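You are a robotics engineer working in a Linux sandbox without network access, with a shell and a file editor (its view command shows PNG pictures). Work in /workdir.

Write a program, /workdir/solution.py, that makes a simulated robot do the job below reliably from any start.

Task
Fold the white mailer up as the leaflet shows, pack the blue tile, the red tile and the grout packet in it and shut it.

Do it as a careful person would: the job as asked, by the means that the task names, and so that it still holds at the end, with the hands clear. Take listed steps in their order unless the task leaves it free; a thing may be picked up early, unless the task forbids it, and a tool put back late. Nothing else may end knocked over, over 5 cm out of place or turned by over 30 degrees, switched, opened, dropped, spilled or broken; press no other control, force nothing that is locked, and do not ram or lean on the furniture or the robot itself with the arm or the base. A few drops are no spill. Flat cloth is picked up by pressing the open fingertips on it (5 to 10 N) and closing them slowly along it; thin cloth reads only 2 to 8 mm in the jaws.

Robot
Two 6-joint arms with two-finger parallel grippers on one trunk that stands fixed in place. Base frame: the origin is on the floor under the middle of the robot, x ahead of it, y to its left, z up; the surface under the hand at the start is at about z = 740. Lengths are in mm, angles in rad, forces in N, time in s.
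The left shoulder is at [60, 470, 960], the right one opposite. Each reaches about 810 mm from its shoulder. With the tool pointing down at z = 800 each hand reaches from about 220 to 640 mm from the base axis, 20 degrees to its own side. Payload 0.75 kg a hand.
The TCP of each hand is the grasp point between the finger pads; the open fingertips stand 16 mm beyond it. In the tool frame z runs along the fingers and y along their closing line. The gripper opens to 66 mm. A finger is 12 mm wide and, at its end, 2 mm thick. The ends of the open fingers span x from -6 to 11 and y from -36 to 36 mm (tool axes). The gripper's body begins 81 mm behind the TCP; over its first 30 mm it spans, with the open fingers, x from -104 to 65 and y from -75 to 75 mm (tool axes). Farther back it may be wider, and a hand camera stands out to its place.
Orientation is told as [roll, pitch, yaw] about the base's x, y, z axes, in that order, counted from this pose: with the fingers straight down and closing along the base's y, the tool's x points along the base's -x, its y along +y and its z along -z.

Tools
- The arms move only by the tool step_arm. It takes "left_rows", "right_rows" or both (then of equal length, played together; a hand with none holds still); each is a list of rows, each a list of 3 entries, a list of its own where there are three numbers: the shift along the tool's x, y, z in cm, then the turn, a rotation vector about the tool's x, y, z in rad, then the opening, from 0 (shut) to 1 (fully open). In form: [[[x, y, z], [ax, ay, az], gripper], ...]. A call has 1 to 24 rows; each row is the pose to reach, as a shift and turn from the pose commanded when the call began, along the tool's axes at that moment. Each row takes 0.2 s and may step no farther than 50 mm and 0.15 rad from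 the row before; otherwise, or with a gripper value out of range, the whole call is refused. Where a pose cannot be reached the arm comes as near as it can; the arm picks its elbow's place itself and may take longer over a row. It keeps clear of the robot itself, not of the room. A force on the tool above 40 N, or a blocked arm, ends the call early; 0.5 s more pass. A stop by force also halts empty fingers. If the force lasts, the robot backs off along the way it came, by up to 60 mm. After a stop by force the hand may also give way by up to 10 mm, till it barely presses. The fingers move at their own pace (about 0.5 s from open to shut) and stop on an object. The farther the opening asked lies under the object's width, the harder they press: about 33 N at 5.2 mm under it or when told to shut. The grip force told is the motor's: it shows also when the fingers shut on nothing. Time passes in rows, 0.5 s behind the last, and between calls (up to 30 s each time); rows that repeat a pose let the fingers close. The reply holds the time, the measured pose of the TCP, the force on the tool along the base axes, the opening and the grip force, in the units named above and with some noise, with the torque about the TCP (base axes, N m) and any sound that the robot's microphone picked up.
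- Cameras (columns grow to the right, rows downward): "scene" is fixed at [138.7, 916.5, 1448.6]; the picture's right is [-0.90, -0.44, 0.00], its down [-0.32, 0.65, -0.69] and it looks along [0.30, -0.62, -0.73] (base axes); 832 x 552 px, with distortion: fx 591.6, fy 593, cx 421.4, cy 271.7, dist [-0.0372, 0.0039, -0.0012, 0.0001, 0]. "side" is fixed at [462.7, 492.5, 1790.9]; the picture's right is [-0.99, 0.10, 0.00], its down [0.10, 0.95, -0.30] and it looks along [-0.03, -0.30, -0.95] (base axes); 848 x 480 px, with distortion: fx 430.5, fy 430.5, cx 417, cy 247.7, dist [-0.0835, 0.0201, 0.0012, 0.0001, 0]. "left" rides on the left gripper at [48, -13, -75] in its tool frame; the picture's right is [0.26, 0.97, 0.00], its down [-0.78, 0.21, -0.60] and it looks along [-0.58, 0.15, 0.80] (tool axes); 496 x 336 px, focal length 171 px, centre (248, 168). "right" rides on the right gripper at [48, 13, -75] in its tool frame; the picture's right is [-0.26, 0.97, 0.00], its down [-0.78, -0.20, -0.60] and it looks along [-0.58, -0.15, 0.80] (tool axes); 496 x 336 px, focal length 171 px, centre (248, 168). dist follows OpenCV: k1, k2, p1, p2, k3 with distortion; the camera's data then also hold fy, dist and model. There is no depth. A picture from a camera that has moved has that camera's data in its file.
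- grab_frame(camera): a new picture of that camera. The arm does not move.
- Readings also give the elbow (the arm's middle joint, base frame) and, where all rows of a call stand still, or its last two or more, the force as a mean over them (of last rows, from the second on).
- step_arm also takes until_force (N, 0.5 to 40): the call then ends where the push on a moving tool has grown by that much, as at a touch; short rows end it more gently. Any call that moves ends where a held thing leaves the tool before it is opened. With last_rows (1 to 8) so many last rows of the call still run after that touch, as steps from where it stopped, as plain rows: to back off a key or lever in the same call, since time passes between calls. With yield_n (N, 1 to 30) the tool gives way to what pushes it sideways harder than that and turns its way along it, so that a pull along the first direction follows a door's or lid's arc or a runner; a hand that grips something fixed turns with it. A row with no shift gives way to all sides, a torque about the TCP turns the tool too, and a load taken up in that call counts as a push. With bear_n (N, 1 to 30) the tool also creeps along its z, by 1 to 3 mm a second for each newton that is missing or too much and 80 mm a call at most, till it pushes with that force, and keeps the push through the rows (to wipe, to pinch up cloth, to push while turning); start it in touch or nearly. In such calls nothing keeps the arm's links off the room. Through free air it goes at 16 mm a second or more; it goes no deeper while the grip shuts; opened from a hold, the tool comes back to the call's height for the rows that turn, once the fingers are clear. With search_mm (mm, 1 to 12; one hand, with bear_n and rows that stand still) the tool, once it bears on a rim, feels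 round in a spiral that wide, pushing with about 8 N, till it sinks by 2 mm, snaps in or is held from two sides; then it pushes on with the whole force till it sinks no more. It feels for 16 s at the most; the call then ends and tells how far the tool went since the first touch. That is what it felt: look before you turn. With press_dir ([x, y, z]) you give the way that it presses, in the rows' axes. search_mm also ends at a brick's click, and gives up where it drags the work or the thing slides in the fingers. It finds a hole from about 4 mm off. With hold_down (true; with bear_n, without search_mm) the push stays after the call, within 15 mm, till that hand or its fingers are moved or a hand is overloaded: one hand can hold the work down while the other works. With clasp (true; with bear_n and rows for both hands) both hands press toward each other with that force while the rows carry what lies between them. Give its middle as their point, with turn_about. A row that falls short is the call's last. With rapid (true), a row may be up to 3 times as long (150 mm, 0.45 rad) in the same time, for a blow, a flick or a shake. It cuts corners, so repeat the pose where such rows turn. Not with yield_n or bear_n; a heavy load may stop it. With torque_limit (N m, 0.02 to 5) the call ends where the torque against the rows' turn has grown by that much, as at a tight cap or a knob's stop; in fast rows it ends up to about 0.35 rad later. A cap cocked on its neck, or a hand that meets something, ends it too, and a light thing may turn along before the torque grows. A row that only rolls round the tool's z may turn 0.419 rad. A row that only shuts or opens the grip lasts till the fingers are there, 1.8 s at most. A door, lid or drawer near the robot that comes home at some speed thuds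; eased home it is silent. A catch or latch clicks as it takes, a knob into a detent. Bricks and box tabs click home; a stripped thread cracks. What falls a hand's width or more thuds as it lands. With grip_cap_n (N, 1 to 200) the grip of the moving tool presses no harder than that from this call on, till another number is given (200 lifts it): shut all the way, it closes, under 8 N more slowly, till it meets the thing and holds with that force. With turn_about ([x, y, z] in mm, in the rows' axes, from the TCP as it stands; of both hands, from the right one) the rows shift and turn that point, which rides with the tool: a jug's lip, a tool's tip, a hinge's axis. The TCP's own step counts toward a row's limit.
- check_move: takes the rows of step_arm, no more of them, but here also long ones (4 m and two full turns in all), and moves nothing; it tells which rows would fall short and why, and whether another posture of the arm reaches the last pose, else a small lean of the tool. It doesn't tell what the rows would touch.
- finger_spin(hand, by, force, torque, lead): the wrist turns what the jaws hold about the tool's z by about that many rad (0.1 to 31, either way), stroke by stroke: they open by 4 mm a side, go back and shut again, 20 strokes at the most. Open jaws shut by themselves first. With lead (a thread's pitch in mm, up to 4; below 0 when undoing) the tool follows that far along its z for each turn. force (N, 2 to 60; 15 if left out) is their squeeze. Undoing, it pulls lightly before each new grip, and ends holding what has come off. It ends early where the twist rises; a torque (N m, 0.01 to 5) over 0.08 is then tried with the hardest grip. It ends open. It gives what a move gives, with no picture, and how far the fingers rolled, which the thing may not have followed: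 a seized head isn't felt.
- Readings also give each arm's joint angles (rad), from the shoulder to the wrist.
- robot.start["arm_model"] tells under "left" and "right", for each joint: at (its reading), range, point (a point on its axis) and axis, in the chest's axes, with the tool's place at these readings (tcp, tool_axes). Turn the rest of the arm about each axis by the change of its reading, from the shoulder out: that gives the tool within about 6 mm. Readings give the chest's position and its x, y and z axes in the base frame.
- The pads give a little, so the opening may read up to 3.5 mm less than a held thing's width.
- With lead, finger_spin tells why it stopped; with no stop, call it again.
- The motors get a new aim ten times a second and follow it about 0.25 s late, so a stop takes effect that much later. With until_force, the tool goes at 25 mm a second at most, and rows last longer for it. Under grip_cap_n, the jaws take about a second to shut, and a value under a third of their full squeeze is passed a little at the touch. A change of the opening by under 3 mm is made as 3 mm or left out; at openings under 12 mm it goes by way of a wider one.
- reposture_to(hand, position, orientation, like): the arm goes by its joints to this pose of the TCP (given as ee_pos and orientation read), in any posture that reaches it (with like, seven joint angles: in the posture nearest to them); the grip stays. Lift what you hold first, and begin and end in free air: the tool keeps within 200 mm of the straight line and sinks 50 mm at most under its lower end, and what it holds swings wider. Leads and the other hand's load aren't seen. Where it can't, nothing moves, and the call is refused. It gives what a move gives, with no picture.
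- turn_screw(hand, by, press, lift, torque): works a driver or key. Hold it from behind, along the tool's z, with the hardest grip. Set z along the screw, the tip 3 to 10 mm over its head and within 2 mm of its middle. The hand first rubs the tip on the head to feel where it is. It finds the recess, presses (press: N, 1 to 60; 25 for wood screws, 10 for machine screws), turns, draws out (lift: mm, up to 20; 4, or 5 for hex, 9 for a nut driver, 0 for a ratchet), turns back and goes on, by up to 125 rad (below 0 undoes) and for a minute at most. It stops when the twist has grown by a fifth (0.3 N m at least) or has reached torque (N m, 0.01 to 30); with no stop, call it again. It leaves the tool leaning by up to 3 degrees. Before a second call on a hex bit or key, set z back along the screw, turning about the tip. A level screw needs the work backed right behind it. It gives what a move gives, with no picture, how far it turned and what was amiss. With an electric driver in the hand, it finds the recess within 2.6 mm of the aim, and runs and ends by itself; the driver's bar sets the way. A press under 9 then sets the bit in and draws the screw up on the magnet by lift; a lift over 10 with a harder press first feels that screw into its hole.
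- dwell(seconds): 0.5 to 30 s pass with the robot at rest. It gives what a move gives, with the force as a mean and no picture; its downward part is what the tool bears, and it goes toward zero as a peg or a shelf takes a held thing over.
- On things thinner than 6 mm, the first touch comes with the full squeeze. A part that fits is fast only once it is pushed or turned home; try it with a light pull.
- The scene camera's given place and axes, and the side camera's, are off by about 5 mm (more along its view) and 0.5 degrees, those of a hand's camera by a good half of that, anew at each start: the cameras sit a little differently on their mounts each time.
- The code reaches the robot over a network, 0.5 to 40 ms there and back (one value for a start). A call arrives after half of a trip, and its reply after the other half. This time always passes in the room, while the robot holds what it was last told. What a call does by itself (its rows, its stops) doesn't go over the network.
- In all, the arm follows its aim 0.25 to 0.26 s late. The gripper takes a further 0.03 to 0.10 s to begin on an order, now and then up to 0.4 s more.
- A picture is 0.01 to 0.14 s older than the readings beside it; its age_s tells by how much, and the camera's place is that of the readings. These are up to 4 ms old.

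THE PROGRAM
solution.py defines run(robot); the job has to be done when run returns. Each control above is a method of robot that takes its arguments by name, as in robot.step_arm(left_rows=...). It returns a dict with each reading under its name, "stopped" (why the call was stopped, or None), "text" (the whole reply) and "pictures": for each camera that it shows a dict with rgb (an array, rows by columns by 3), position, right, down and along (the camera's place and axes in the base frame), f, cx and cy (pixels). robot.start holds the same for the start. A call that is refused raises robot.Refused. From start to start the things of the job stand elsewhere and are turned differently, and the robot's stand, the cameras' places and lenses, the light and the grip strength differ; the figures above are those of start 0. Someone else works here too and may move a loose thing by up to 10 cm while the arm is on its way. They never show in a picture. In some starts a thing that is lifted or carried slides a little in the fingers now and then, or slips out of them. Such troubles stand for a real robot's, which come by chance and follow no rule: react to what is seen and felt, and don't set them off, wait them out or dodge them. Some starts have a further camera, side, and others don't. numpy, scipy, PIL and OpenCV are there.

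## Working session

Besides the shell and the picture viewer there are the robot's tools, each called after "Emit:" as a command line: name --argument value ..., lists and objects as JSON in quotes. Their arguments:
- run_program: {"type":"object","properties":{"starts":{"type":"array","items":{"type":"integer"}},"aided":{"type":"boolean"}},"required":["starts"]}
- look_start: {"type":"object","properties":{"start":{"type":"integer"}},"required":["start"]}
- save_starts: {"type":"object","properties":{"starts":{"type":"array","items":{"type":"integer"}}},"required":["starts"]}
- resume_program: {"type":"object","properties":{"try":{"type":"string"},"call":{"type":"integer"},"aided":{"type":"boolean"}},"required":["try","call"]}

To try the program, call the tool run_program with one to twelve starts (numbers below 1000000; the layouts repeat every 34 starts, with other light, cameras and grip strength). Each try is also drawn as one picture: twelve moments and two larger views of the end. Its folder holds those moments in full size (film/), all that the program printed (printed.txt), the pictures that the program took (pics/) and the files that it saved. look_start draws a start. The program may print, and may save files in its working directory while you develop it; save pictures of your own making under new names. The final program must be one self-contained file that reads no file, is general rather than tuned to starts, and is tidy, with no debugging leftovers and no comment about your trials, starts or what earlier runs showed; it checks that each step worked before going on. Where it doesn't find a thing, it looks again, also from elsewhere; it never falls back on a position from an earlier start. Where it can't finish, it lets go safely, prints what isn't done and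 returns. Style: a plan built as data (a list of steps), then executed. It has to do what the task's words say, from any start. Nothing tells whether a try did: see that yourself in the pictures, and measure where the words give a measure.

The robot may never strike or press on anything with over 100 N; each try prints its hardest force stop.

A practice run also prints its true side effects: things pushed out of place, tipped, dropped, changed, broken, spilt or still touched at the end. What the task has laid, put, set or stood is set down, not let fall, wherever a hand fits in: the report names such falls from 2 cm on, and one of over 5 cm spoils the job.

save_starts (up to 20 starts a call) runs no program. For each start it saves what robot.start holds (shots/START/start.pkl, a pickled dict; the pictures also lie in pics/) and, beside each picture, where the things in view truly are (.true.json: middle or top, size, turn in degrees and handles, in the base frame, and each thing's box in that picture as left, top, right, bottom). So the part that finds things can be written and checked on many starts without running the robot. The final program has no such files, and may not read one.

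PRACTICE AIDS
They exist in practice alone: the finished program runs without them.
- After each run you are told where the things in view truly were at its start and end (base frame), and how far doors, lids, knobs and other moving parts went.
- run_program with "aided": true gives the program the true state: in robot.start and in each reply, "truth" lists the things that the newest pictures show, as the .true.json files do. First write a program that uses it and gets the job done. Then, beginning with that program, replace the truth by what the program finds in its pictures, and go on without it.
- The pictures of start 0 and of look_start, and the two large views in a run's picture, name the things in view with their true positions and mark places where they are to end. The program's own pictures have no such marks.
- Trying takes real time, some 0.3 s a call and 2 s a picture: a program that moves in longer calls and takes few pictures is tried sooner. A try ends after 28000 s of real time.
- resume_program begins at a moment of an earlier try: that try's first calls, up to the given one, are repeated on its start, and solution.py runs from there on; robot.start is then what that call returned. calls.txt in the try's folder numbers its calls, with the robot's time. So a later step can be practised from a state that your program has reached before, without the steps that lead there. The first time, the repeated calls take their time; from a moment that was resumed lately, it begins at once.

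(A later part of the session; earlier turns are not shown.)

```bash
cd /workdir; ls dev; wc -l dev/*.py; cat dev/core.py
```

```text
__pycache__
blank.npy
cal4.pkl
common.py
core.py
dry.py
exp.py
exp_crease.py
exp_fold.py
geom.py
harness.py
lib.py
plan.py
plan_old.py
sheet.py
survey.py
t1.py
t2.py
t3.py
t4.py
t5.py
t6.py
t7.py
vis.py
    55 dev/common.py
   829 dev/core.py
    55 dev/dry.py
     8 dev/exp.py
    24 dev/exp_crease.py
     8 dev/exp_fold.py
    15 dev/geom.py
    68 dev/harness.py
   136 dev/lib.py
   279 dev/plan.py
   258 dev/plan_old.py
    13 dev/sheet.py
    16 dev/survey.py
    29 dev/t1.py
    39 dev/t2.py
    30 dev/t3.py
    10 dev/t4.py
    23 dev/t5.py
    25 dev/t6.py
    26 dev/t7.py
   129 dev/vis.py
  2075 total
"""Folds a roll-end mailer from its flat blank, packs it and shuts it."""

from contextlib import suppress
from itertools import product

import cv2
import numpy as np
from scipy.spatial.transform import Rotation

DEG = np.pi / 180
TABLE = 740.0

# ---------------------------------------------------------------- geometry


def turn(vector):
    return cv2.Rodrigues(np.array(vector, float))[0]


def turn_of(rotation):
    return Rotation.from_matrix(rotation).as_rotvec()


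def about_y(angle):
    return turn([0, angle, 0])


def about_z(angle):
    return turn([0, 0, angle])


def pose(rotation=None, position=(0, 0, 0)):
    frame = np.eye(4)
    if rotation is not None:
        frame[:3, :3] = rotation
    frame[:3, 3] = position
    return frame


def inverse(frame):
    return pose(frame[:3, :3].T, -frame[:3, :3].T @ frame[:3, 3])


def place(frame, points):
    return np.asarray(points, float) @ frame[:3, :3].T + frame[:3, 3]


def nudge(twist, centre):
    """The motion that turns about a centre by twist[3:] and shifts it by twist[:3]."""
    rotation = turn(twist[3:])
    return pose(rotation, np.add(twist[:3], centre) - rotation @ centre)


def unit(vectors):
    vectors = np.asarray(vectors, float)
    return vectors / np.maximum(np.linalg.norm(vectors, axis=-1, keepdims=True), 1e-9)


def dot(a, b):
    return (a * b).sum(-1)


def blend(a, b, share, point):
    """A pose between two others, with one point of the tool on a straight line."""
    rotation = a[:3, :3] @ turn(share * turn_of(a[:3, :3].T @ b[:3, :3]))
    return pose(rotation, (1 - share) * place(a, point) + share * place(b, point) - rotation @ point)


# -------------------------------------------------------------------- arms

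DOWN = np.diag([-1.0, 1.0, -1.0])
TIP = np.array([3.0, 0.0, 16.0])
OPEN = 66.0
OTHER = {"left": "right", "right": "left"}
UPPER_ARM, ELBOW_SET, FOREARM, HAND = 305.85, 0.19595, 300.0, 199.74
LOWER = np.array([-3.054, -1.815, 0.035, -3.054, -1.832, -3.054])
UPPER = np.array([3.054, 1.221, 3.106, 3.054, 2.199, 3.054])
STIFFNESS = np.array([80.0, 265.0, 227.0, 78.0, 37.0, 10.4])
# Spread of an arm's errors: its foot, its joints' zeros, their give, the tool's seat.
ARM_SPREAD = np.r_[[4] * 3, [0.5 * DEG] * 3, np.array([0.7, 0.7, 1, 2.5, 2.5, 2.5]) * DEG,
                   [0.2] * 6, [0.7] * 3, [0.7 * DEG] * 3]
# Cuts through a finger: z, least x, greatest x and the outer face's y.
FINGER = [(16, -1.8, 7.8, 2.3), (-10, -11.6, 13, 13.6), (-34, -20.6, 17.5, 23), (-44, -24.3, 24, 26),
          (-50, -25, 26, 27.2), (-56, -23.5, 24, 27.2), (-59, -19.6, 18.6, 27.2), (-81, -19.6, 18.6, 27.2)]
FINGER_EDGES = [((-2.92, 0.32, 12.95), (-24.67, 6.47, -45)), ((8.21, 3.44, 13.92), (13.04, 13.79, -10)),
                ((0.1, 0, 16), (5.9, 0, 16)), ((-19.48, 8, -61), (-19.48, 8, -72))]


# Boxes that hold the rest of the hand: centre and half size.
BODY = np.array([((-8, 0, -96), (32, 80, 17)), ((-8, 0, -160), (36, 42, 55)), ((-75, 0, -115), (40, 26, 30)),
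                 ((42, 0, -84), (26, 28, 16))], float)
CUBE = np.array([(x, y, z) for x in (-1, 1) for y in (-1, 1) for z in (-1, 1)])
STAND_FRONT, STAND_TOP = 175.0, 840.0


def hand_boxes(opening):
    """Centres and half sizes of boxes that hold the hand and its finger on the +y side."""
    levels = np.array([16, 10, 2, -8, -20, -34, -50, -81])
    z, least, most, outer = np.array(FINGER[4::-1]).T
    low = np.c_[np.interp(levels[1:], z, least), np.full(7, opening / 2), levels[1:]]
    high = np.c_[np.interp(levels[1:], z, most), opening / 2 + np.interp(levels[1:], z, outer), levels[:-1]]
    return np.r_[(low + high) / 2, BODY[:, 0]], np.r_[(high - low) / 2, BODY[:, 1]]


def finger_cuts(opening, side):
    return [np.array([(x, side * (opening / 2 + y), z) for x in (least, most)
                      for y in (0.106 * (16 - max(z, -60)), outer)]) for z, least, most, outer in FINGER]


class Arm:
    """Kinematics of one arm, and a model of how its soft joints fall short."""

    def __init__(self, name, start):
        self.name = name
        self.shoulder = np.round(start["chest position"]) + start["arm_model"][name]["point"][1]
        self.read(start)
        self.mount = inverse(self.forward(self.q)) @ camera_pose(start["pictures"][name])
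        self.aim = self.q.copy()
        self.command = self.forward(self.q)
        self.heading = np.zeros(6)
        self.trim = np.zeros(6)
        self.opening = self.width

    def read(self, reply):
        rotation = Rotation.from_euler("xyz", reply[self.name + "_orientation"]).as_matrix() @ DOWN
        joints = np.delete(reply[self.name + "_joint angles"], 2)
        joints[[0, 3, 5]] *= SIDES[self.name]
        self.q = self.solve(pose(rotation, reply[self.name + "_ee_pos"]), joints)
        self.width = reply[self.name + "_gripper_width"]

    def links(self, q):
        """The tool's pose, and a point on and the direction of each joint's axis."""
        waist = about_z(q[0])
        elbow = self.shoulder + waist @ about_y(q[1] + ELBOW_SET)[:, 2] * UPPER_ARM
        forearm = waist @ about_y(q[1] + q[2])
        wrist = elbow + forearm[:, 2] * FOREARM
        rolled = forearm @ about_z(q[3])
        tool = rolled @ about_y(q[4]) @ about_z(q[5])
        return (pose(tool, wrist + tool[:, 2] * HAND),
                np.array([self.shoulder, self.shoulder, elbow, wrist, wrist, wrist]),
                np.array([waist[:, 2], waist[:, 1], waist[:, 1], forearm[:, 2], rolled[:, 1], tool[:, 2]]))

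    def forward(self, q):
        return self.links(q)[0]

    def solve(self, tool, near):
        """Joint angles for a pose, with the wrist turned the way nearest to the given angles."""
        x, y, z = place(tool, [0, 0, -HAND]) - self.shoulder
        reach = np.clip(np.sqrt(x * x + y * y + z * z), 20, UPPER_ARM + FOREARM - 1e-3)
        lift = np.arccos((UPPER_ARM ** 2 + reach ** 2 - FOREARM ** 2) / (2 * UPPER_ARM * reach))
        bend = np.arccos((reach ** 2 - UPPER_ARM ** 2 - FOREARM ** 2) / (2 * UPPER_ARM * FOREARM))
        arm = [np.arctan2(y, x), np.arctan2(np.hypot(x, y), z) - lift - ELBOW_SET, bend + ELBOW_SET]
        w = (about_z(arm[0]) @ about_y(arm[1] + arm[2])).T @ tool[:3, :3]
        options = [np.array(arm + [np.arctan2(s * w[1, 2], s * w[0, 2]), s * np.arccos(np.clip(w[2, 2], -1, 1)),
                                   np.arctan2(s * w[2, 1], -s * w[2, 0])]) for s in (1, -1)]
        return min(options, key=lambda q: np.abs(q - near).sum())

    def jacobian(self, q, point=TIP):
        tool, points, axes = self.links(q)
        return np.vstack([np.cross(axes, place(tool, point) - points).T, axes.T])

    def droop(self, q):
        """How far the arm's weight would turn each joint against its stiffness."""
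        tool, points, axes = self.links(q)
        torque = np.zeros(6)
        for mass, centre, joints in ((0.79, 0.25 * points[1] + 0.75 * points[2], 2),
                                     (0.73, 0.38 * points[2] + 0.62 * points[3], 3),
                                     (0.71, place(tool, [-10, 0, -90]), 6)):
            lever = centre - points
            torque[:joints] += 9.81e-3 * mass * (axes[:, 1] * lever[:, 0] - axes[:, 0] * lever[:, 1])[:joints]
        return torque / STIFFNESS

    def shortfall(self, q, heading):
        """Command minus reading, for joints that last moved the given ways."""
        droop = self.droop(q)
        friction = np.array([0.0008, 0.001 + 0.48 * abs(droop[1]), 0.0065, 0.0025, 0.0025, 0.002])
        return heading * friction - droop * [0, 0.75, 0.5, 0.68, 0.2, 0.6]

    def true_pose(self, q, errors):
        tool = self.forward(q + errors[6:12] + errors[12:18] * self.droop(q))
        return nudge(errors[:6], self.shoulder) @ tool @ nudge(errors[18:], TIP)

    def error_jacobian(self, q):
        """How each of the arm's errors shifts and turns the fingertips."""
        tool = self.forward(q)
        joints = self.jacobian(q)
        foot = np.eye(6)
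        foot[:3, 3:] = np.cross(np.eye(3), place(tool, TIP) - self.shoulder).T
        return np.hstack([foot, joints, joints * self.droop(q), np.kron(np.eye(2), tool[:3, :3])])

    def joints_for(self, tool, errors, near):
        q = self.solve(inverse(nudge(errors[:6], self.shoulder)) @ tool @ inverse(nudge(errors[18:], TIP)), near)
        return q - errors[6:12] - errors[12:18] * self.droop(q)

    def follow(self, tool, errors, last):
        """The next joint angles of a move; a nearly straight wrist leans off rather than spin the forearm."""
        q = self.joints_for(tool, errors, last)
        most = 40 * abs(np.sin(q[4])) ** 3
        if abs(q[3] - last[3]) > most:
            q = np.r_[last[:3], np.clip(q[3], last[3] - most, last[3] + most), last[4:]]
            weights = np.array([1, 1, 1, 10, 10, 10])
            for _ in range(4):
                here = self.true_pose(q, errors)
                miss = np.r_[place(tool, TIP) - place(here, TIP), turn_of(tool[:3, :3] @ here[:3, :3].T)]
                q += np.linalg.lstsq(self.jacobian(q) * np.outer(weights, [1, 1, 1, 0, 1, 1]), miss * weights, None)[0]
        return q


# ---------------------------------------------------------------- pictures


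def camera_pose(picture):
    u, _, v = np.linalg.svd(np.c_[picture["right"], picture["down"], picture["along"]])
    return pose(u @ v, picture["position"])


def project(picture, camera, points):
    local = (np.asarray(points, float) - camera[:3, 3]) @ camera[:3, :3]
    depth = np.maximum(local[..., 2], 1e-3)
    x, y = local[..., 0] / depth, local[..., 1] / depth
    if "dist" in picture:
        k1, k2, p1, p2, k3 = picture["dist"]
        r = np.minimum(x * x + y * y, 2.5)
        x, y = x * k + 2 * p1 * x * y + p2 * (r + 2 * x * x), y * k + p1 * (r + 2 * y * y) + 2 * p2 * x * y
    pixels = np.stack([picture["cx"] + picture["f"] * x, picture["cy"] + picture.get("fy", picture["f"]) * y], -1)
    return np.clip(pixels - 0.5, -2e4, 2e4)


def in_frame(picture, pixels, margin=3):
    size = np.array(picture["rgb"].shape[1::-1])
    return ((pixels > margin) & (pixels < size - 1 - margin)).all(-1)


def lookup(image, pixels):
    pixels = pixels.astype(np.float32)
    return cv2.remap(image, pixels[..., 0], pixels[..., 1], cv2.INTER_LINEAR, borderMode=cv2.BORDER_REPLICATE)


def hull_mask(picture, camera, solids, grow):
    """The pixels that a set of convex solids cover."""
    mask = np.zeros(picture["rgb"].shape[:2], np.uint8)
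    for corners in solids:
< truncated lines 312-624 >
...lg.inv(cov[np.ix_(free, free)])
        x = prior.copy()
        if guess is not None:
            x[:len(guess)] = guess
        for reach in reaches:
            panels = self.panels(x)
            pivots = np.array([place(panels[name], [*PANELS[name][1], 0]) for name in CREASES])
            axes = np.array([panels[name][:3, :2] @ PANELS[name][2] for name in CREASES])
            found = []
            for k, view in enumerate(views):
                own = slice(82 + 6 * k, 88 + 6 * k)
                camera, centre = self.camera(view, x, x[own])
                index, points, pixels, normals, kinds, density = visible_marks(view, camera, panels)
                if not len(index):
                    continue
                offsets, weights = edge_candidates(view.grey, pixels, normals, kinds, reach)
                slope = np.stack([dot(project(view.picture, camera, points + 0.1 * e) - pixels, normals) * 10
                                  for e in np.eye(3)], 1)
                jacobian = np.zeros((len(index), len(x)))
                jacobian[:, :6] = np.c_[slope, np.cross(points - x[:3], slope)]
                jacobian[:, 6:22] = (np.cross(points, slope) @ axes.T - slope @ np.cross(axes, pivots).T) \
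                    * CARRIED_BY[MARK_PANEL[index]]
                jacobian[:, own] = -np.c_[slope, np.cross(points - centre, slope)]
                jacobian[:, self.PARTS[view.name]] = jacobian[:, own] @ (
                    np.eye(6) if view.q is None else self.arms[view.name].error_jacobian(view.q))
                found.append((jacobian[:, free], offsets, weights * density[:, None], MARK_PANEL[index]))
            if not found:
                self.seen = self.matched = np.zeros(len(NAMES))
                return 0.0
            jacobian, offsets, weights, owners = map(np.concatenate, zip(*found))
            step, normal, good = robust_step(jacobian, offsets, weights, information,
                                             information @ (prior - x)[free], reach)
            x[free] += step
        count = 82 if learn else 22
        self.mean, self.wobble = x[:82], x[82:].reshape(-1, 6)
        self.cov[:count, :] = self.cov[:, :count] = 0
        self.cov[:count, :count] = np.linalg.inv(normal)[:count, :count]
        self.seen = np.bincount(owners, minlength=len(NAMES))
        self.matched = np.bincount(owners[good], minlength=len(NAMES))
        return good.mean()


# ------------------------------------------------------------------- robot


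class Failure(Exception):
    """A step could not be done."""


class Slip(Failure):
    """What a hand held has left its fingers."""


class Rig:
    """The robot, moved by where its fingertips truly are."""

    def __init__(self, robot):
        self.robot = robot
        self.arms = {name: Arm(name, robot.start) for name in ("left", "right")}
        self.fixed = [name for name in ("scene", "side") if name in robot.start["pictures"]]
        self.belief = Belief(self.arms)

    def read(self, reply):
        for arm in self.arms.values():
            arm.read(reply)

    def tool(self, hand):
        return self.arms[hand].true_pose(self.arms[hand].q, self.belief.errors(hand))

    def aimed(self, hand):
        return self.arms[hand].true_pose(self.arms[hand].aim, self.belief.errors(hand))

    def anchor(self, hand, lift=10):
        """Commands an absolute pose, so that the commanded pose is known exactly."""
        arm = self.arms[hand]
        arm.command = pose(None, [0, 0, lift]) @ arm.forward(arm.q)
        arm.aim = arm.solve(arm.command, arm.q)
        self.read(self.robot.reposture_to(
            hand=hand, position=arm.command[:3, 3].tolist(),
            orientation=Rotation.from_matrix(arm.command[:3, :3] @ DOWN).as_euler("xyz").tolist()))

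    def solids(self, hand):
        """Convex solids that hold the hand and its arm."""
        arm, tool = self.arms[hand], self.tool(hand)
        parts = []
        for side in (1, -1):
            cuts = finger_cuts(arm.width, side)
            parts += [place(tool, np.r_[a, b]) for a, b in zip(cuts, cuts[1:])]
        body = [place(tool, CUBE * half + centre) for centre, half in BODY]
        joints = arm.links(arm.q)[1]
        return parts, body + [np.r_[CUBE * 38 + a, CUBE * 38 + b] for a, b in zip(joints[1:3], joints[2:4])]

    def cloud(self, hand):
        """Points spread over a hand and its arm."""
        fingers, body = self.solids(hand)
        shares = np.linspace(0, 1, 5)[:, None, None, None]
        return np.unique(np.concatenate(fingers + [(shares * c + (1 - shares) * c[:, None]).reshape(-1, 3)
                                                   for c in body]).round(), axis=0)

    def gap(self, hand, q, opening, points):
        """The least distance of an arm from some points, from the table and from the robot's stand."""
        if (q < LOWER).any() or (q > UPPER).any():
            return -np.inf
        arm = self.arms[hand]
        tool = arm.true_pose(q, self.belief.errors(hand))
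        centres, halves = hand_boxes(opening)
        corners = centres[:, None] + CUBE * halves[:, None]
        corners = place(tool, np.concatenate([corners, corners * [1, -1, 1]], 1))
        elbow, wrist = arm.links(q)[1][2:4]
        hull = np.r_[corners.reshape(-1, 3), np.linspace(elbow, wrist, 9) - [30, 0, 30]]
        gaps = [corners[-len(BODY):, :, 2].min() + 8 - TABLE, corners[..., 2].min() + 20 - TABLE,
                np.maximum(hull[:, 0] - STAND_FRONT, hull[:, 2] - STAND_TOP).min()]
        share = np.clip((points - elbow) @ (wrist - elbow) / FOREARM ** 2, 0, 1)[:, None]
        gaps.append(np.linalg.norm(points - elbow - share * (wrist - elbow), axis=1).min(initial=np.inf) - 40)
        local = place(inverse(tool), points)
        local[:, 1] = np.abs(local[:, 1])
        local = local[(np.abs(local - [-25, 0, -100]) < [150, 140, 175]).all(1)]
        outside = np.abs(local[:, None] - centres) - halves
        gaps.append((np.linalg.norm(np.maximum(outside, 0), axis=2) + np.minimum(outside.max(2), 0)).min(initial=60))
        return min(gaps)

    def view(self, name):
        picture = self.robot.grab_frame(camera=name)["pictures"][name]
        view = View(name, picture, self.arms[name].q.copy() if name in self.arms else None, None)
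        solids = []
        for hand in self.arms:
            fingers, body = self.solids(hand)
            solids += fingers if hand == name else fingers + body
        view.hidden = hull_mask(picture, self.belief.camera(view)[0], solids, 5)
        return view

    def line(self, hand, targets, speed=30.0, point=TIP):
        """Rows of joint angles and opening that lead straight through (pose, opening) targets."""
        arm, errors = self.arms[hand], self.belief.errors(hand)
        rows, start, q, opening = [], self.aimed(hand), arm.aim, arm.opening
        for target, wanted in targets:
            opening = opening if wanted is None else wanted
            count = max(np.linalg.norm(place(target, point) - place(start, point)) / speed,
                        np.linalg.norm(turn_of(start[:3, :3].T @ target[:3, :3])) / min(0.13, speed / 60), 0.5)
            for share in np.linspace(0, 1, int(np.ceil(count)) + 1)[1:]:
                q = arm.follow(blend(start, target, share, point), errors, q)
                rows.append((q, opening))
            start = target
        return rows

    def play(self, plans, push=None, **options):
        """Runs rows of joint angles, commanding past them by what the joints will fall short."""
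        length = max(map(len, plans.values()))
        self.heard = ""
        commands = {hand: [] for hand in plans}
        last = {hand: self.arms[hand].solve(self.arms[hand].command, self.arms[hand].aim) for hand in plans}
        for k in range(length):
            goals, pieces = {}, 1
            for hand, rows in plans.items():
                arm = self.arms[hand]
                q, arm.opening = rows[min(k, len(rows) - 1)]
                if (q < LOWER).any() or (q > UPPER).any():
                    raise Failure(f"the {hand} arm cannot reach that far")
                arm.heading = np.clip(arm.heading + (q - arm.aim) / 0.001, -1, 1)
                arm.trim *= np.exp(-np.abs(q - arm.aim) / 0.1)
                arm.aim = q
                goals[hand] = q + arm.shortfall(q, arm.heading) + arm.trim
                if push and hand in push:
                    goals[hand] = goals[hand] + 1e-3 * np.asarray(push[hand]) @ arm.jacobian(q)[:3] / STIFFNESS
                step = inverse(arm.forward(last[hand])) @ arm.forward(goals[hand])
                pieces = max(pieces, np.linalg.norm(step[:3, 3]) / 45, np.linalg.norm(turn_of(step[:3, :3])) / 0.14,
                             np.abs(goals[hand] - last[hand]).max() / 0.2)
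            for hand, goal in goals.items():
                arm = self.arms[hand]
                commands[hand] += [(arm.forward(q), arm.opening)
                                   for q in np.linspace(last[hand], goal, int(np.ceil(pieces)) + 1)[1:]]
            last = goals
        for first in range(0, len(next(iter(commands.values()))), 24):
            rows = {}
            for hand in plans:
                arm, chunk = self.arms[hand], commands[hand][first:first + 24]
                steps = [(inverse(arm.command) @ command, opening) for command, opening in chunk]
                rows[hand + "_rows"] = [[(step[:3, 3] / 10).tolist(), turn_of(step[:3, :3]).tolist(),
                                         float(np.clip(opening / OPEN, 0, 1))] for step, opening in steps]
                arm.command = chunk[-1][0]
            reply = self.robot.step_arm(**rows, **options)
            self.read(reply)
            self.heard += reply["text"]
            if reply["stopped"] or "out of reach" in reply["text"]:
                for hand in plans:
                    arm = self.arms[hand]
                    arm.aim, arm.command = arm.q.copy(), arm.forward(arm.q)
                reason = reply["stopped"] or "out of reach"
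                raise (Slip if "left the tool" in reason else Failure)(reason)
        for arm in map(self.arms.get, plans):
            arm.aim = arm.solve(arm.forward(arm.aim), arm.q)

    def move(self, hand, targets, opening=None, speed=30.0, point=TIP, rest=0, push=None, **options):
        if isinstance(targets, np.ndarray):
            targets = [targets]
        rows = self.line(hand, [t if isinstance(t, tuple) else (t, opening) for t in targets], speed, point)
        self.play({hand: rows + rows[-1:] * rest}, None if push is None else {hand: push}, **options)

    def postures(self, hand, path):
        """Rows of joint angles along some poses, for each way of turning the wrist that gets through."""
        arm, errors = self.arms[hand], self.belief.errors(hand)
        poses, stops = path[:1], [0]
        for a, b in zip(path, path[1:]):
            count = int(np.linalg.norm(turn_of(a[:3, :3].T @ b[:3, :3])) / 0.12) + 1
            poses = poses + [blend(a, b, share, TIP) for share in np.linspace(0, 1, count + 1)[1:]]
            stops.append(len(poses) - 1)
        first = arm.solve(poses[0], arm.aim)
        for q in (first, first * [1, 1, 1, 1, -1, 1] - np.pi * np.sign(first) * [0, 0, 0, 1, 0, 1]):
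            q = arm.joints_for(poses[0], errors, q)
            rows = np.array([q := arm.follow(target, errors, q) for target in poses])
            if ((rows > LOWER + 0.04) & (rows < UPPER - 0.04)).all() and (rows[:, 2] > ELBOW_SET + 0.15).all() \
                    and (np.abs(np.diff(rows, axis=0)) < 1.5).all() and abs(rows[0, 4]) > 0.1:
                yield rows[stops]

    def routes(self, hand, target, goal):
        """Ways to a pose as rows of joint angles, from the most direct to the highest."""
        arm, errors = self.arms[hand], self.belief.errors(hand)

        def rise(frame, q, height, back):
            rows = [q]
            for lift in np.arange(20, height - place(frame, TIP)[2] + 20, 20):
                raised = pose(None, [*(-back * min(lift, 100) * frame[:2, 2]), lift]) @ frame
                wrist = place(raised, [0, 0, -HAND]) - arm.shoulder
                spare = np.sqrt(max(UPPER_ARM + FOREARM - 15, 0) ** 2 - wrist[2] ** 2) - np.hypot(*wrist[:2])
                raised[:2, 3] += unit(wrist[:2]) * min(spare, 0)
                rows.append(arm.follow(raised, errors, rows[-1]))
            return rows

        for height, back in product(TABLE + np.array([0, 80, 130, 180, 230, 290, 350]), (0, 1.5)):
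            up, down = rise(self.aimed(hand), arm.aim, height, back), rise(target, goal, height, back)[::-1]
            count = int(np.abs((down[0] - up[-1]) * [1.6, 1.6, 1.3, 1, 1, 1]).max() / 0.1) + 1
            yield up[1:] + list(np.linspace(up[-1], down[0], count + 1)[1:]) + down[1:]

    def travel(self, hand, target, opening=None, points=np.zeros((0, 3)), rest=0, then=()):
        """Takes a hand to a pose, clear of some points and of the other arm, and ready for further poses."""
        arm = self.arms[hand]
        opening = arm.opening if opening is None else opening
        points = np.r_[points, self.cloud(OTHER[hand])]
        posture = next(self.postures(hand, [target, *then]), None)
        if posture is None:
            raise Failure(f"the {hand} arm cannot reach that far")
        ends = [(q, self.gap(hand, q, opening, points)) for q in (arm.aim, posture[0])]
        if ends[1][1] < 0:
            raise Failure(f"the {hand} hand has no room there")
        for rows in self.routes(hand, target, posture[0]):
            if all(self.gap(hand, q, opening, points) >= min([18] + [gap - 2 + 20 * np.abs(q - end).max()
                                                                     for end, gap in ends]) for q in rows):
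                return self.play({hand: [(q, opening) for q in rows + rows[-1:] * rest]})
        raise Failure(f"the {hand} hand finds no clear way")

    def grip(self, hand, opening, **options):
        self.play({hand: [(self.arms[hand].aim, opening)]}, **options)

    def miss(self, hand, point=TIP):
        return place(self.aimed(hand), point) - place(self.tool(hand), point)

    def settle(self, hand, tolerance=0.8, tries=3):
        """Trims the command, in free air, until the fingertips are where they were aimed."""
        arm = self.arms[hand]
        for _ in range(tries):
            if np.linalg.norm(self.miss(hand)) < tolerance:
                return
            error = arm.aim - arm.q
            arm.heading = np.where(np.abs(error) > 0.0015, np.sign(error), arm.heading)
            arm.trim += 0.8 * error
            self.grip(hand, arm.opening)


def hand_pose(base, position, pointing, closing, point=TIP):
    """The tool's pose from where a point of it lies, where it points and its y axis, all in a frame."""
    z = unit(pointing)
    y = unit(closing - z * np.dot(closing, z))
    rotation = np.c_[np.cross(y, z), y, z]
    return base @ pose(rotation, position - rotation @ point)
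```

```bash
cd /workdir; cat dev/plan.py; cat dev/exp.py
```

```text
from core import *
from itertools import product

U, V, W = np.eye(3)
EAR_LENGTH, INNER_HINGE, INNER_EDGE = 57.2, 168.7, 235.0


SHUT_FINGERS = np.concatenate([np.linspace(*finger_cuts(0, side)[0:3:2], 20).reshape(-1, 3) for side in (1, -1)])


def drawn_back(tool, distance):
    return tool @ pose(None, [0, 0, -distance])


def compass(bearing):
    return np.array([np.cos(bearing * DEG), np.sin(bearing * DEG), 0])


def slant(angle, towards):
    """The direction that leans from straight down towards another by so many degrees."""
    return np.sin(angle * DEG) * np.asarray(towards) - np.cos(angle * DEG) * W


def steps(first, last, size):
    return np.linspace(first, last, int(np.ceil(abs(last - first) / size)) + 1)


def between(keys, size):
    """Key rows of numbers with further rows between them, no number changing by more than size."""
    keys = np.array(keys, float)
    return np.concatenate([keys[:1]] + [np.linspace(a, b, int(np.abs(b - a).max() / size) + 2)[1:]
                                        for a, b in zip(keys, keys[1:])])


def curled(side, outer, top):
    """The angles of one side's three creases, from its outer wall's and the two upper ones' together."""
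    return {side + " outer": outer, side + " rim": top / 2, side + " inner": top / 2}


def pad(opening, side=1):
    """The inner edge of one fingertip."""
    return TIP + [0, side * opening / 2, 0]


class Job:
    def __init__(self, rig):
        self.rig, self.belief = rig, rig.belief

    def at(self, position, pointing, closing, point=TIP):
        return hand_pose(self.belief.base(), position, pointing, np.asarray(closing, float), point)

    def local(self, name, **angles):
        """A panel's frame in the mailer's, with some creases at other angles."""
        return unfold(np.eye(4), {**self.belief.angles(), **angles})[name]

    def against(self, name, angles, spot, pointing, closing, clear=0.0):
        """The pose in which the shut fingers, their tips at a spot of a panel, touch its outer face."""
        frame = self.belief.base() @ self.local(name, **angles)
        tool = self.at(place(self.local(name, **angles), [*spot, 0]), pointing, closing)
        skin = place(inverse(frame) @ tool, SHUT_FINGERS)
        depth = skin[panel_at(skin[:, :2]) == NAMES.index(name), 2].max()
        return pose(None, -frame[:3, 2] * (depth + CARD / 2 + clear)) @ tool

    def obstacles(self, angles=None, without=()):
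        return card_cloud(unfold(self.belief.base(), {**self.belief.angles(), **(angles or {})}), without)

    def roomiest(self, hand, options, path, opening, without=(), enough=20.0):
        """The option whose path (poses, each with the creases' angles then) keeps farthest from all else."""
        other, clouds, best = self.rig.cloud(OTHER[hand]), None, (0.0, None)
        for option in options:
            poses, angles = zip(*path(option))
            clouds = clouds or [np.r_[self.obstacles(a, without), other] for a in angles]
            rows = next(self.rig.postures(hand, list(poses)), None)
            if rows is None:
                self.weighed(hand, option, None, opening, poses)
            else:
                room = min(self.rig.gap(hand, q, opening, cloud) for q, cloud in zip(rows, clouds))
                self.weighed(hand, option, rows, opening, clouds)
                best = max(best, (room, option), key=lambda pair: pair[0])
                if room >= enough:
                    break
        self.chosen(best)
        if best[1] is None:
            raise Failure(f"the {hand} hand has no room to work")
        return best[1]

    def weighed(self, *a):
        pass

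    def approach(self, hand, options, path, opening, without=()):
        """Picks the roomiest option, takes the hand to the start of its path and looks from there."""
        option = self.roomiest(hand, options, path, opening, without)
        poses = [tool for tool, _ in path(option)]
        self.go(hand, poses[0], opening, 2, poses[1:])
        self.look(hand)
        return option

    def chosen(self, best):
        pass

    def go(self, hand, target, opening=None, rest=0, then=()):
        self.rig.travel(hand, target, opening, self.obstacles(), rest, then)

    def back_off(self, hand, distance, lift=0, opening=None):
        self.rig.move(hand, pose(None, [0, 0, lift]) @ self.rig.aimed(hand) @ pose(None, [0, 0, -distance]), opening, 15)

    def look(self, *cameras):
        pass

    def hold_blank(self):
        """Pins the blank's right end to the table with the right hand."""
        def tool(height):
            return self.at([205, 0, height], slant(52, -U), -V, [7.8, 0, 16])

        self.go("right", tool(40), OPEN, 2, [tool(0)])
        self.rig.move("right", tool(1), speed=8)
        self.rig.move("right", tool(1), push=[0, 0, -8])
        self.rig.move("right", tool(1), push=[0, 0, -18])

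    def lying(self, *more):
        return [name for name, frame in self.belief.panels().items() if frame[2, 2] > 0.9] + list(more)

    def tip_flap(self, name, radius, spots, most):
        """Stands one fingertip on a flat flap, nips its edge with the other and tips it up."""
        rig, hinge = self.rig, PANELS[name][1][0]
        s, short, nip = np.sign(hinge), radius < OPEN, 53

        def tool(way, angle, height=0.0):
            v, spin = way
            lift = turn(-s * angle * DEG * V)
            return self.at([hinge, v, height] + lift @ [s * (radius - 2), 0, 0], slant(angle * (1 if short else 1.3) - 1.3, s * U),
                           spin * s * U, pad(nip + 2.2, spin))

        way = self.approach("left", product(spots, (1, -1)), lambda way: [
            (tool(way, *key), {}) for key in ((0, 45), (0, 0), (most, 0))], OPEN, self.lying())
        rig.move("left", [tool(way, 0, 10), tool(way, 0, -1.2)], speed=6)
        rig.move("left", tool(way, 0, -1.2), push=-4 * W)
        rig.move("left", tool(way, 0, -1.2), nip, push=-4 * W)
        self.note("nipped")
        with suppress(Slip):
            rig.move("left", [tool(way, a, -1.2) for a in np.r_[steps(0, most, 250 / radius), steps(most, 0.7 * most, 3)]],
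                     push=-4 * W if short else -6 * s * U)
        self.note("tipped")
        rig.grip("left", OPEN)
        self.back_off("left", 45)
        self.belief.expect(name, 0.55 * (most - 8))
        self.look("left")
        if self.belief.angles()[name] < 5:
            raise Failure(f"the {name} did not come up")

    def swing_flap(self, name, radius, spots, most):
        """Puts one finger behind a flap's raised edge and swings the flap over."""
        rig, gap, hinge, first = self.rig, 40, PANELS[name][1][0], self.belief.angles()[name]
        s, bite = np.sign(hinge), min(radius * np.sin(first * DEG) - 2, 12)

        def tool(way, angle, clear=0.0, height=0.0):
            v, spin, lean = way
            a, b, depth = angle * DEG, max(angle, 72) * DEG, np.interp(angle, [60, 90], [bite, 12])
            reach = radius * np.cos(a) - depth * np.cos(b) + CARD / 2 * np.sin(a) + clear
            rise = radius * np.sin(a) - depth * np.sin(b) + height
            return self.at([hinge + s * reach, v, rise], turn(lean * DEG * np.interp(angle, [30, 60], [0, 1]) * U) @ slant(12, -s * U),
                           spin * s * U, pad(gap, spin))

        way = self.approach("left", product(spots, (1, -1), (0, 20)), lambda way: [(tool(way, first, 6, 40), {})] + [
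            (tool(way, a), {name: a}) for a in steps(first, most, 30)], gap, self.lying(*(n for n in NAMES if name in lineage(n))))
        rest = 0.55 * (most - 8)
        rig.move("left", [tool(way, first, 6)] + [tool(way, a) for a in steps(first, 50, 6)], speed=8)
        self.note("50")
        rig.move("left", [tool(way, a) for a in steps(50, most, 8)])
        self.note("most")
        rig.move("left", [tool(way, a) for a in steps(most, rest - 10, 8)] + [tool(way, rest - 10, 2, 35)], speed=15)
        self.belief.expect(name, rest)
        self.look("left")
        if self.belief.angles()[name] < rest / 2:
            raise Failure(f"the {name} did not come up")

    def fold_ear(self, side, end):
        ear, spots = f"{side} {end} ear", ENDS[end] * np.array([88, 78, 100])
        self.tip_flap(ear, EAR_LENGTH, spots, 40)
        self.swing_flap(ear, EAR_LENGTH, spots, 146)

    def on_ears(self, way, raised=0.0, height=0.0):
        """The pose and opening in which the right hand's fingers lie across the right ears' top edges."""
        tilt, skew = way
        upright = {"front": 90, "back": 90}
        front, back = (place(self.local(f"right {end} ear", **upright), [125, e * 125.3, 0]) for end, e in ENDS.items())
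        depths = np.array([14 + skew, 14])
        touches = np.c_[7.8 + 0.2 * depths, [0, 0], 16 - depths]
        span = np.sqrt(dot(back - front, back - front) - dot(*[touches[1] - touches[0]] * 2))
        opening = span - (1.2 + 0.27 * depths).sum()
        touches[:, 1] = (opening / 2 + 1.2 + 0.27 * depths) * [1, -1]
        inside = hand_pose(np.eye(4), touches[0], touches[1] - touches[0], W, np.zeros(3))
        lift = turn(raised * DEG * U)
        return self.at(front + height * W, lift @ (back - front), lift @ slant(tilt, -U), np.zeros(3)) @ inverse(inside), opening

    def hold_front(self):
        rig = self.rig
        up = {"front": 90, "back": 90}
        self.hold = way = self.roomiest("right", product((62, 55), (15, 25, 5)), lambda way: [
            (self.on_ears(way, 22, 30)[0], {}), (self.on_ears(way, 22)[0], up), (self.on_ears(way)[0], up)], 48, ["right front ear", "right back ear"])
        self.back_off("right", 10, 15)
        self.go("right", *self.on_ears(way, 22, 30), 2, [self.on_ears(way)[0]])
        self.look("right")
        rig.move("right", [self.on_ears(way, 22)], speed=6)
        self.note("touch", "right")
        rig.move("right", [self.on_ears(way, 22)], push=[0, 0, -6])
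        self.note("pressed", "right", "right")
        rig.grip("left", 24)
        self.back_off("left", 40)
        self.look("left")

    def raise_wall(self, end):
        rig, e, ear = self.rig, ENDS[end], f"left {end} ear"

        def tool(way, wall, out=0):
            first_lean, last_lean, spin = way
            frame = self.local(ear, **{end: wall})
            pointing = frame[:3, :3] @ compass(-e * max(first_lean, wall - last_lean))
            return self.at(place(frame, [-127, e * 110, 0]), pointing, spin * frame[:3, 2], TIP + [0, 0, out])

        way = self.approach("left", product((32, 22, 12, 0), (52, 42, 32), (1, -1)), lambda way: [(tool(way, 0, 40), {})] + [
            (tool(way, a), {end: a}) for a in steps(0, 90, 15)], 24, [ear])
        rig.move("left", tool(way, 0), speed=10)
        rig.grip("left", 0)
        self.note("gripped")
        rig.move("left", [tool(way, a) for a in steps(0, 45, 5)])
        self.note("45", cam="right")
        rig.move("left", [tool(way, a) for a in steps(45, 91, 5)])
        self.note("90", cam="right")
        self.belief.expect(end, 90)

    def hold_back(self):
        rig = self.rig
        rig.move("right", [self.on_ears(self.hold, a) for a in steps(22, 0, 3)], push=[0, 0, -6])
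        rig.move("right", [self.on_ears(self.hold)], push=[0, 0, -12])
        self.note("both", "right", "right")
        rig.grip("left", 20)
        self.back_off("left", 40)
        self.look("left", "scene")

    def side_angles(self, side):
        angles = self.belief.angles()
        return angles[side + " outer"], angles[side + " rim"] + angles[side + " inner"]

    def expect_side(self, side, outer, top):
        for name, angle in (("outer", outer), ("rim", top / 2), ("inner", top / 2)):
            self.belief.expect(f"{side} {name}", angle)

    def raise_side(self, side):
        self.tip_flap(side + " outer", INNER_EDGE - HALF_LENGTH, (0, -10), 24)
        self.swing_flap(side + " outer", INNER_EDGE - HALF_LENGTH, (0, -10), 90)

    def roll_side(self, side):
        rig, s = self.rig, SIDES[side]

        def grasp(way, outer, top, radius, tilt, slack, clear=0):
            spin, v, lean = way
            tip = place(self.local(side + " inner", **curled(side, outer, top)), [s * (INNER_HINGE + radius), v, -CARD / 2 - clear])
            opening = np.clip((HALF_LENGTH + CARD / 2 + slack - s * tip[0]) / np.cos(tilt * DEG), 0, OPEN) \
                if outer > 89 else 38
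            return self.at(tip, turn(lean * DEG * U) @ slant(tilt, -s * U), spin * U, pad(opening, -s * spin)), opening

        outer, top = self.side_angles(side)
        keys = [(outer, top, 62, 52, 0, 25), (outer, top, 50, 52, 0, 12), (70, 10, 30, 52, 0, 3), (90, 50, 28, 52, 3, 2), (90, 90, 35, 27, 0, 1),
                (90, 135, 45, 8, 0, 0), (90, 168, 52, 3, 0, 0)]
        way = self.approach("left", product((1, -1), (0, -15), (0, 12, 24)), lambda way: [
            (grasp(way, *key)[0], curled(side, *key[:2])) for key in keys], 38, [name for name in NAMES if side in name and "wing" not in name] + ["floor"])
        for a, b in zip(keys[1:], keys[2:]):
            rig.move("left", [grasp(way, *key) for key in between([a, b], 6)], speed=10)
            self.note(str(b[:2]), cam="left")
        rig.move("left", grasp(way, 90, 180, 52, 0, 0)[0], 0, rest=2)
        self.note("squeezed", cam="left")
        rig.grip("left", 30)
        self.back_off("left", 80)
        self.expect_side(side, 90, 180)
        self.look("left", "scene")

    def note(self, tag):
        pass
from common import *
def run(robot): session(robot,main)
def main(H,rig,at):
    if rig is None: rig=calibrate(H); at='cal'
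    J=rig.__dict__.setdefault('job',Aided(rig)); b=rig.belief
    P=[('cal',),('hold',J.hold_blank),('lfe',J.fold_ear,'left','front'),('lbe',J.fold_ear,'left','back'),('rbe',J.fold_ear,'right','back'),('rfe',J.fold_ear,'right','front'),
       ('front',J.raise_wall,'front'),('hfront',J.hold_front),('back',J.raise_wall,'back'),('hback',J.hold_back),('lup',J.raise_side,'left'),('lroll',J.roll_side,'left')]
    for n,f,*a in P[[p[0] for p in P].index(at)+1:]: f(*a); mark(rig,n)
```

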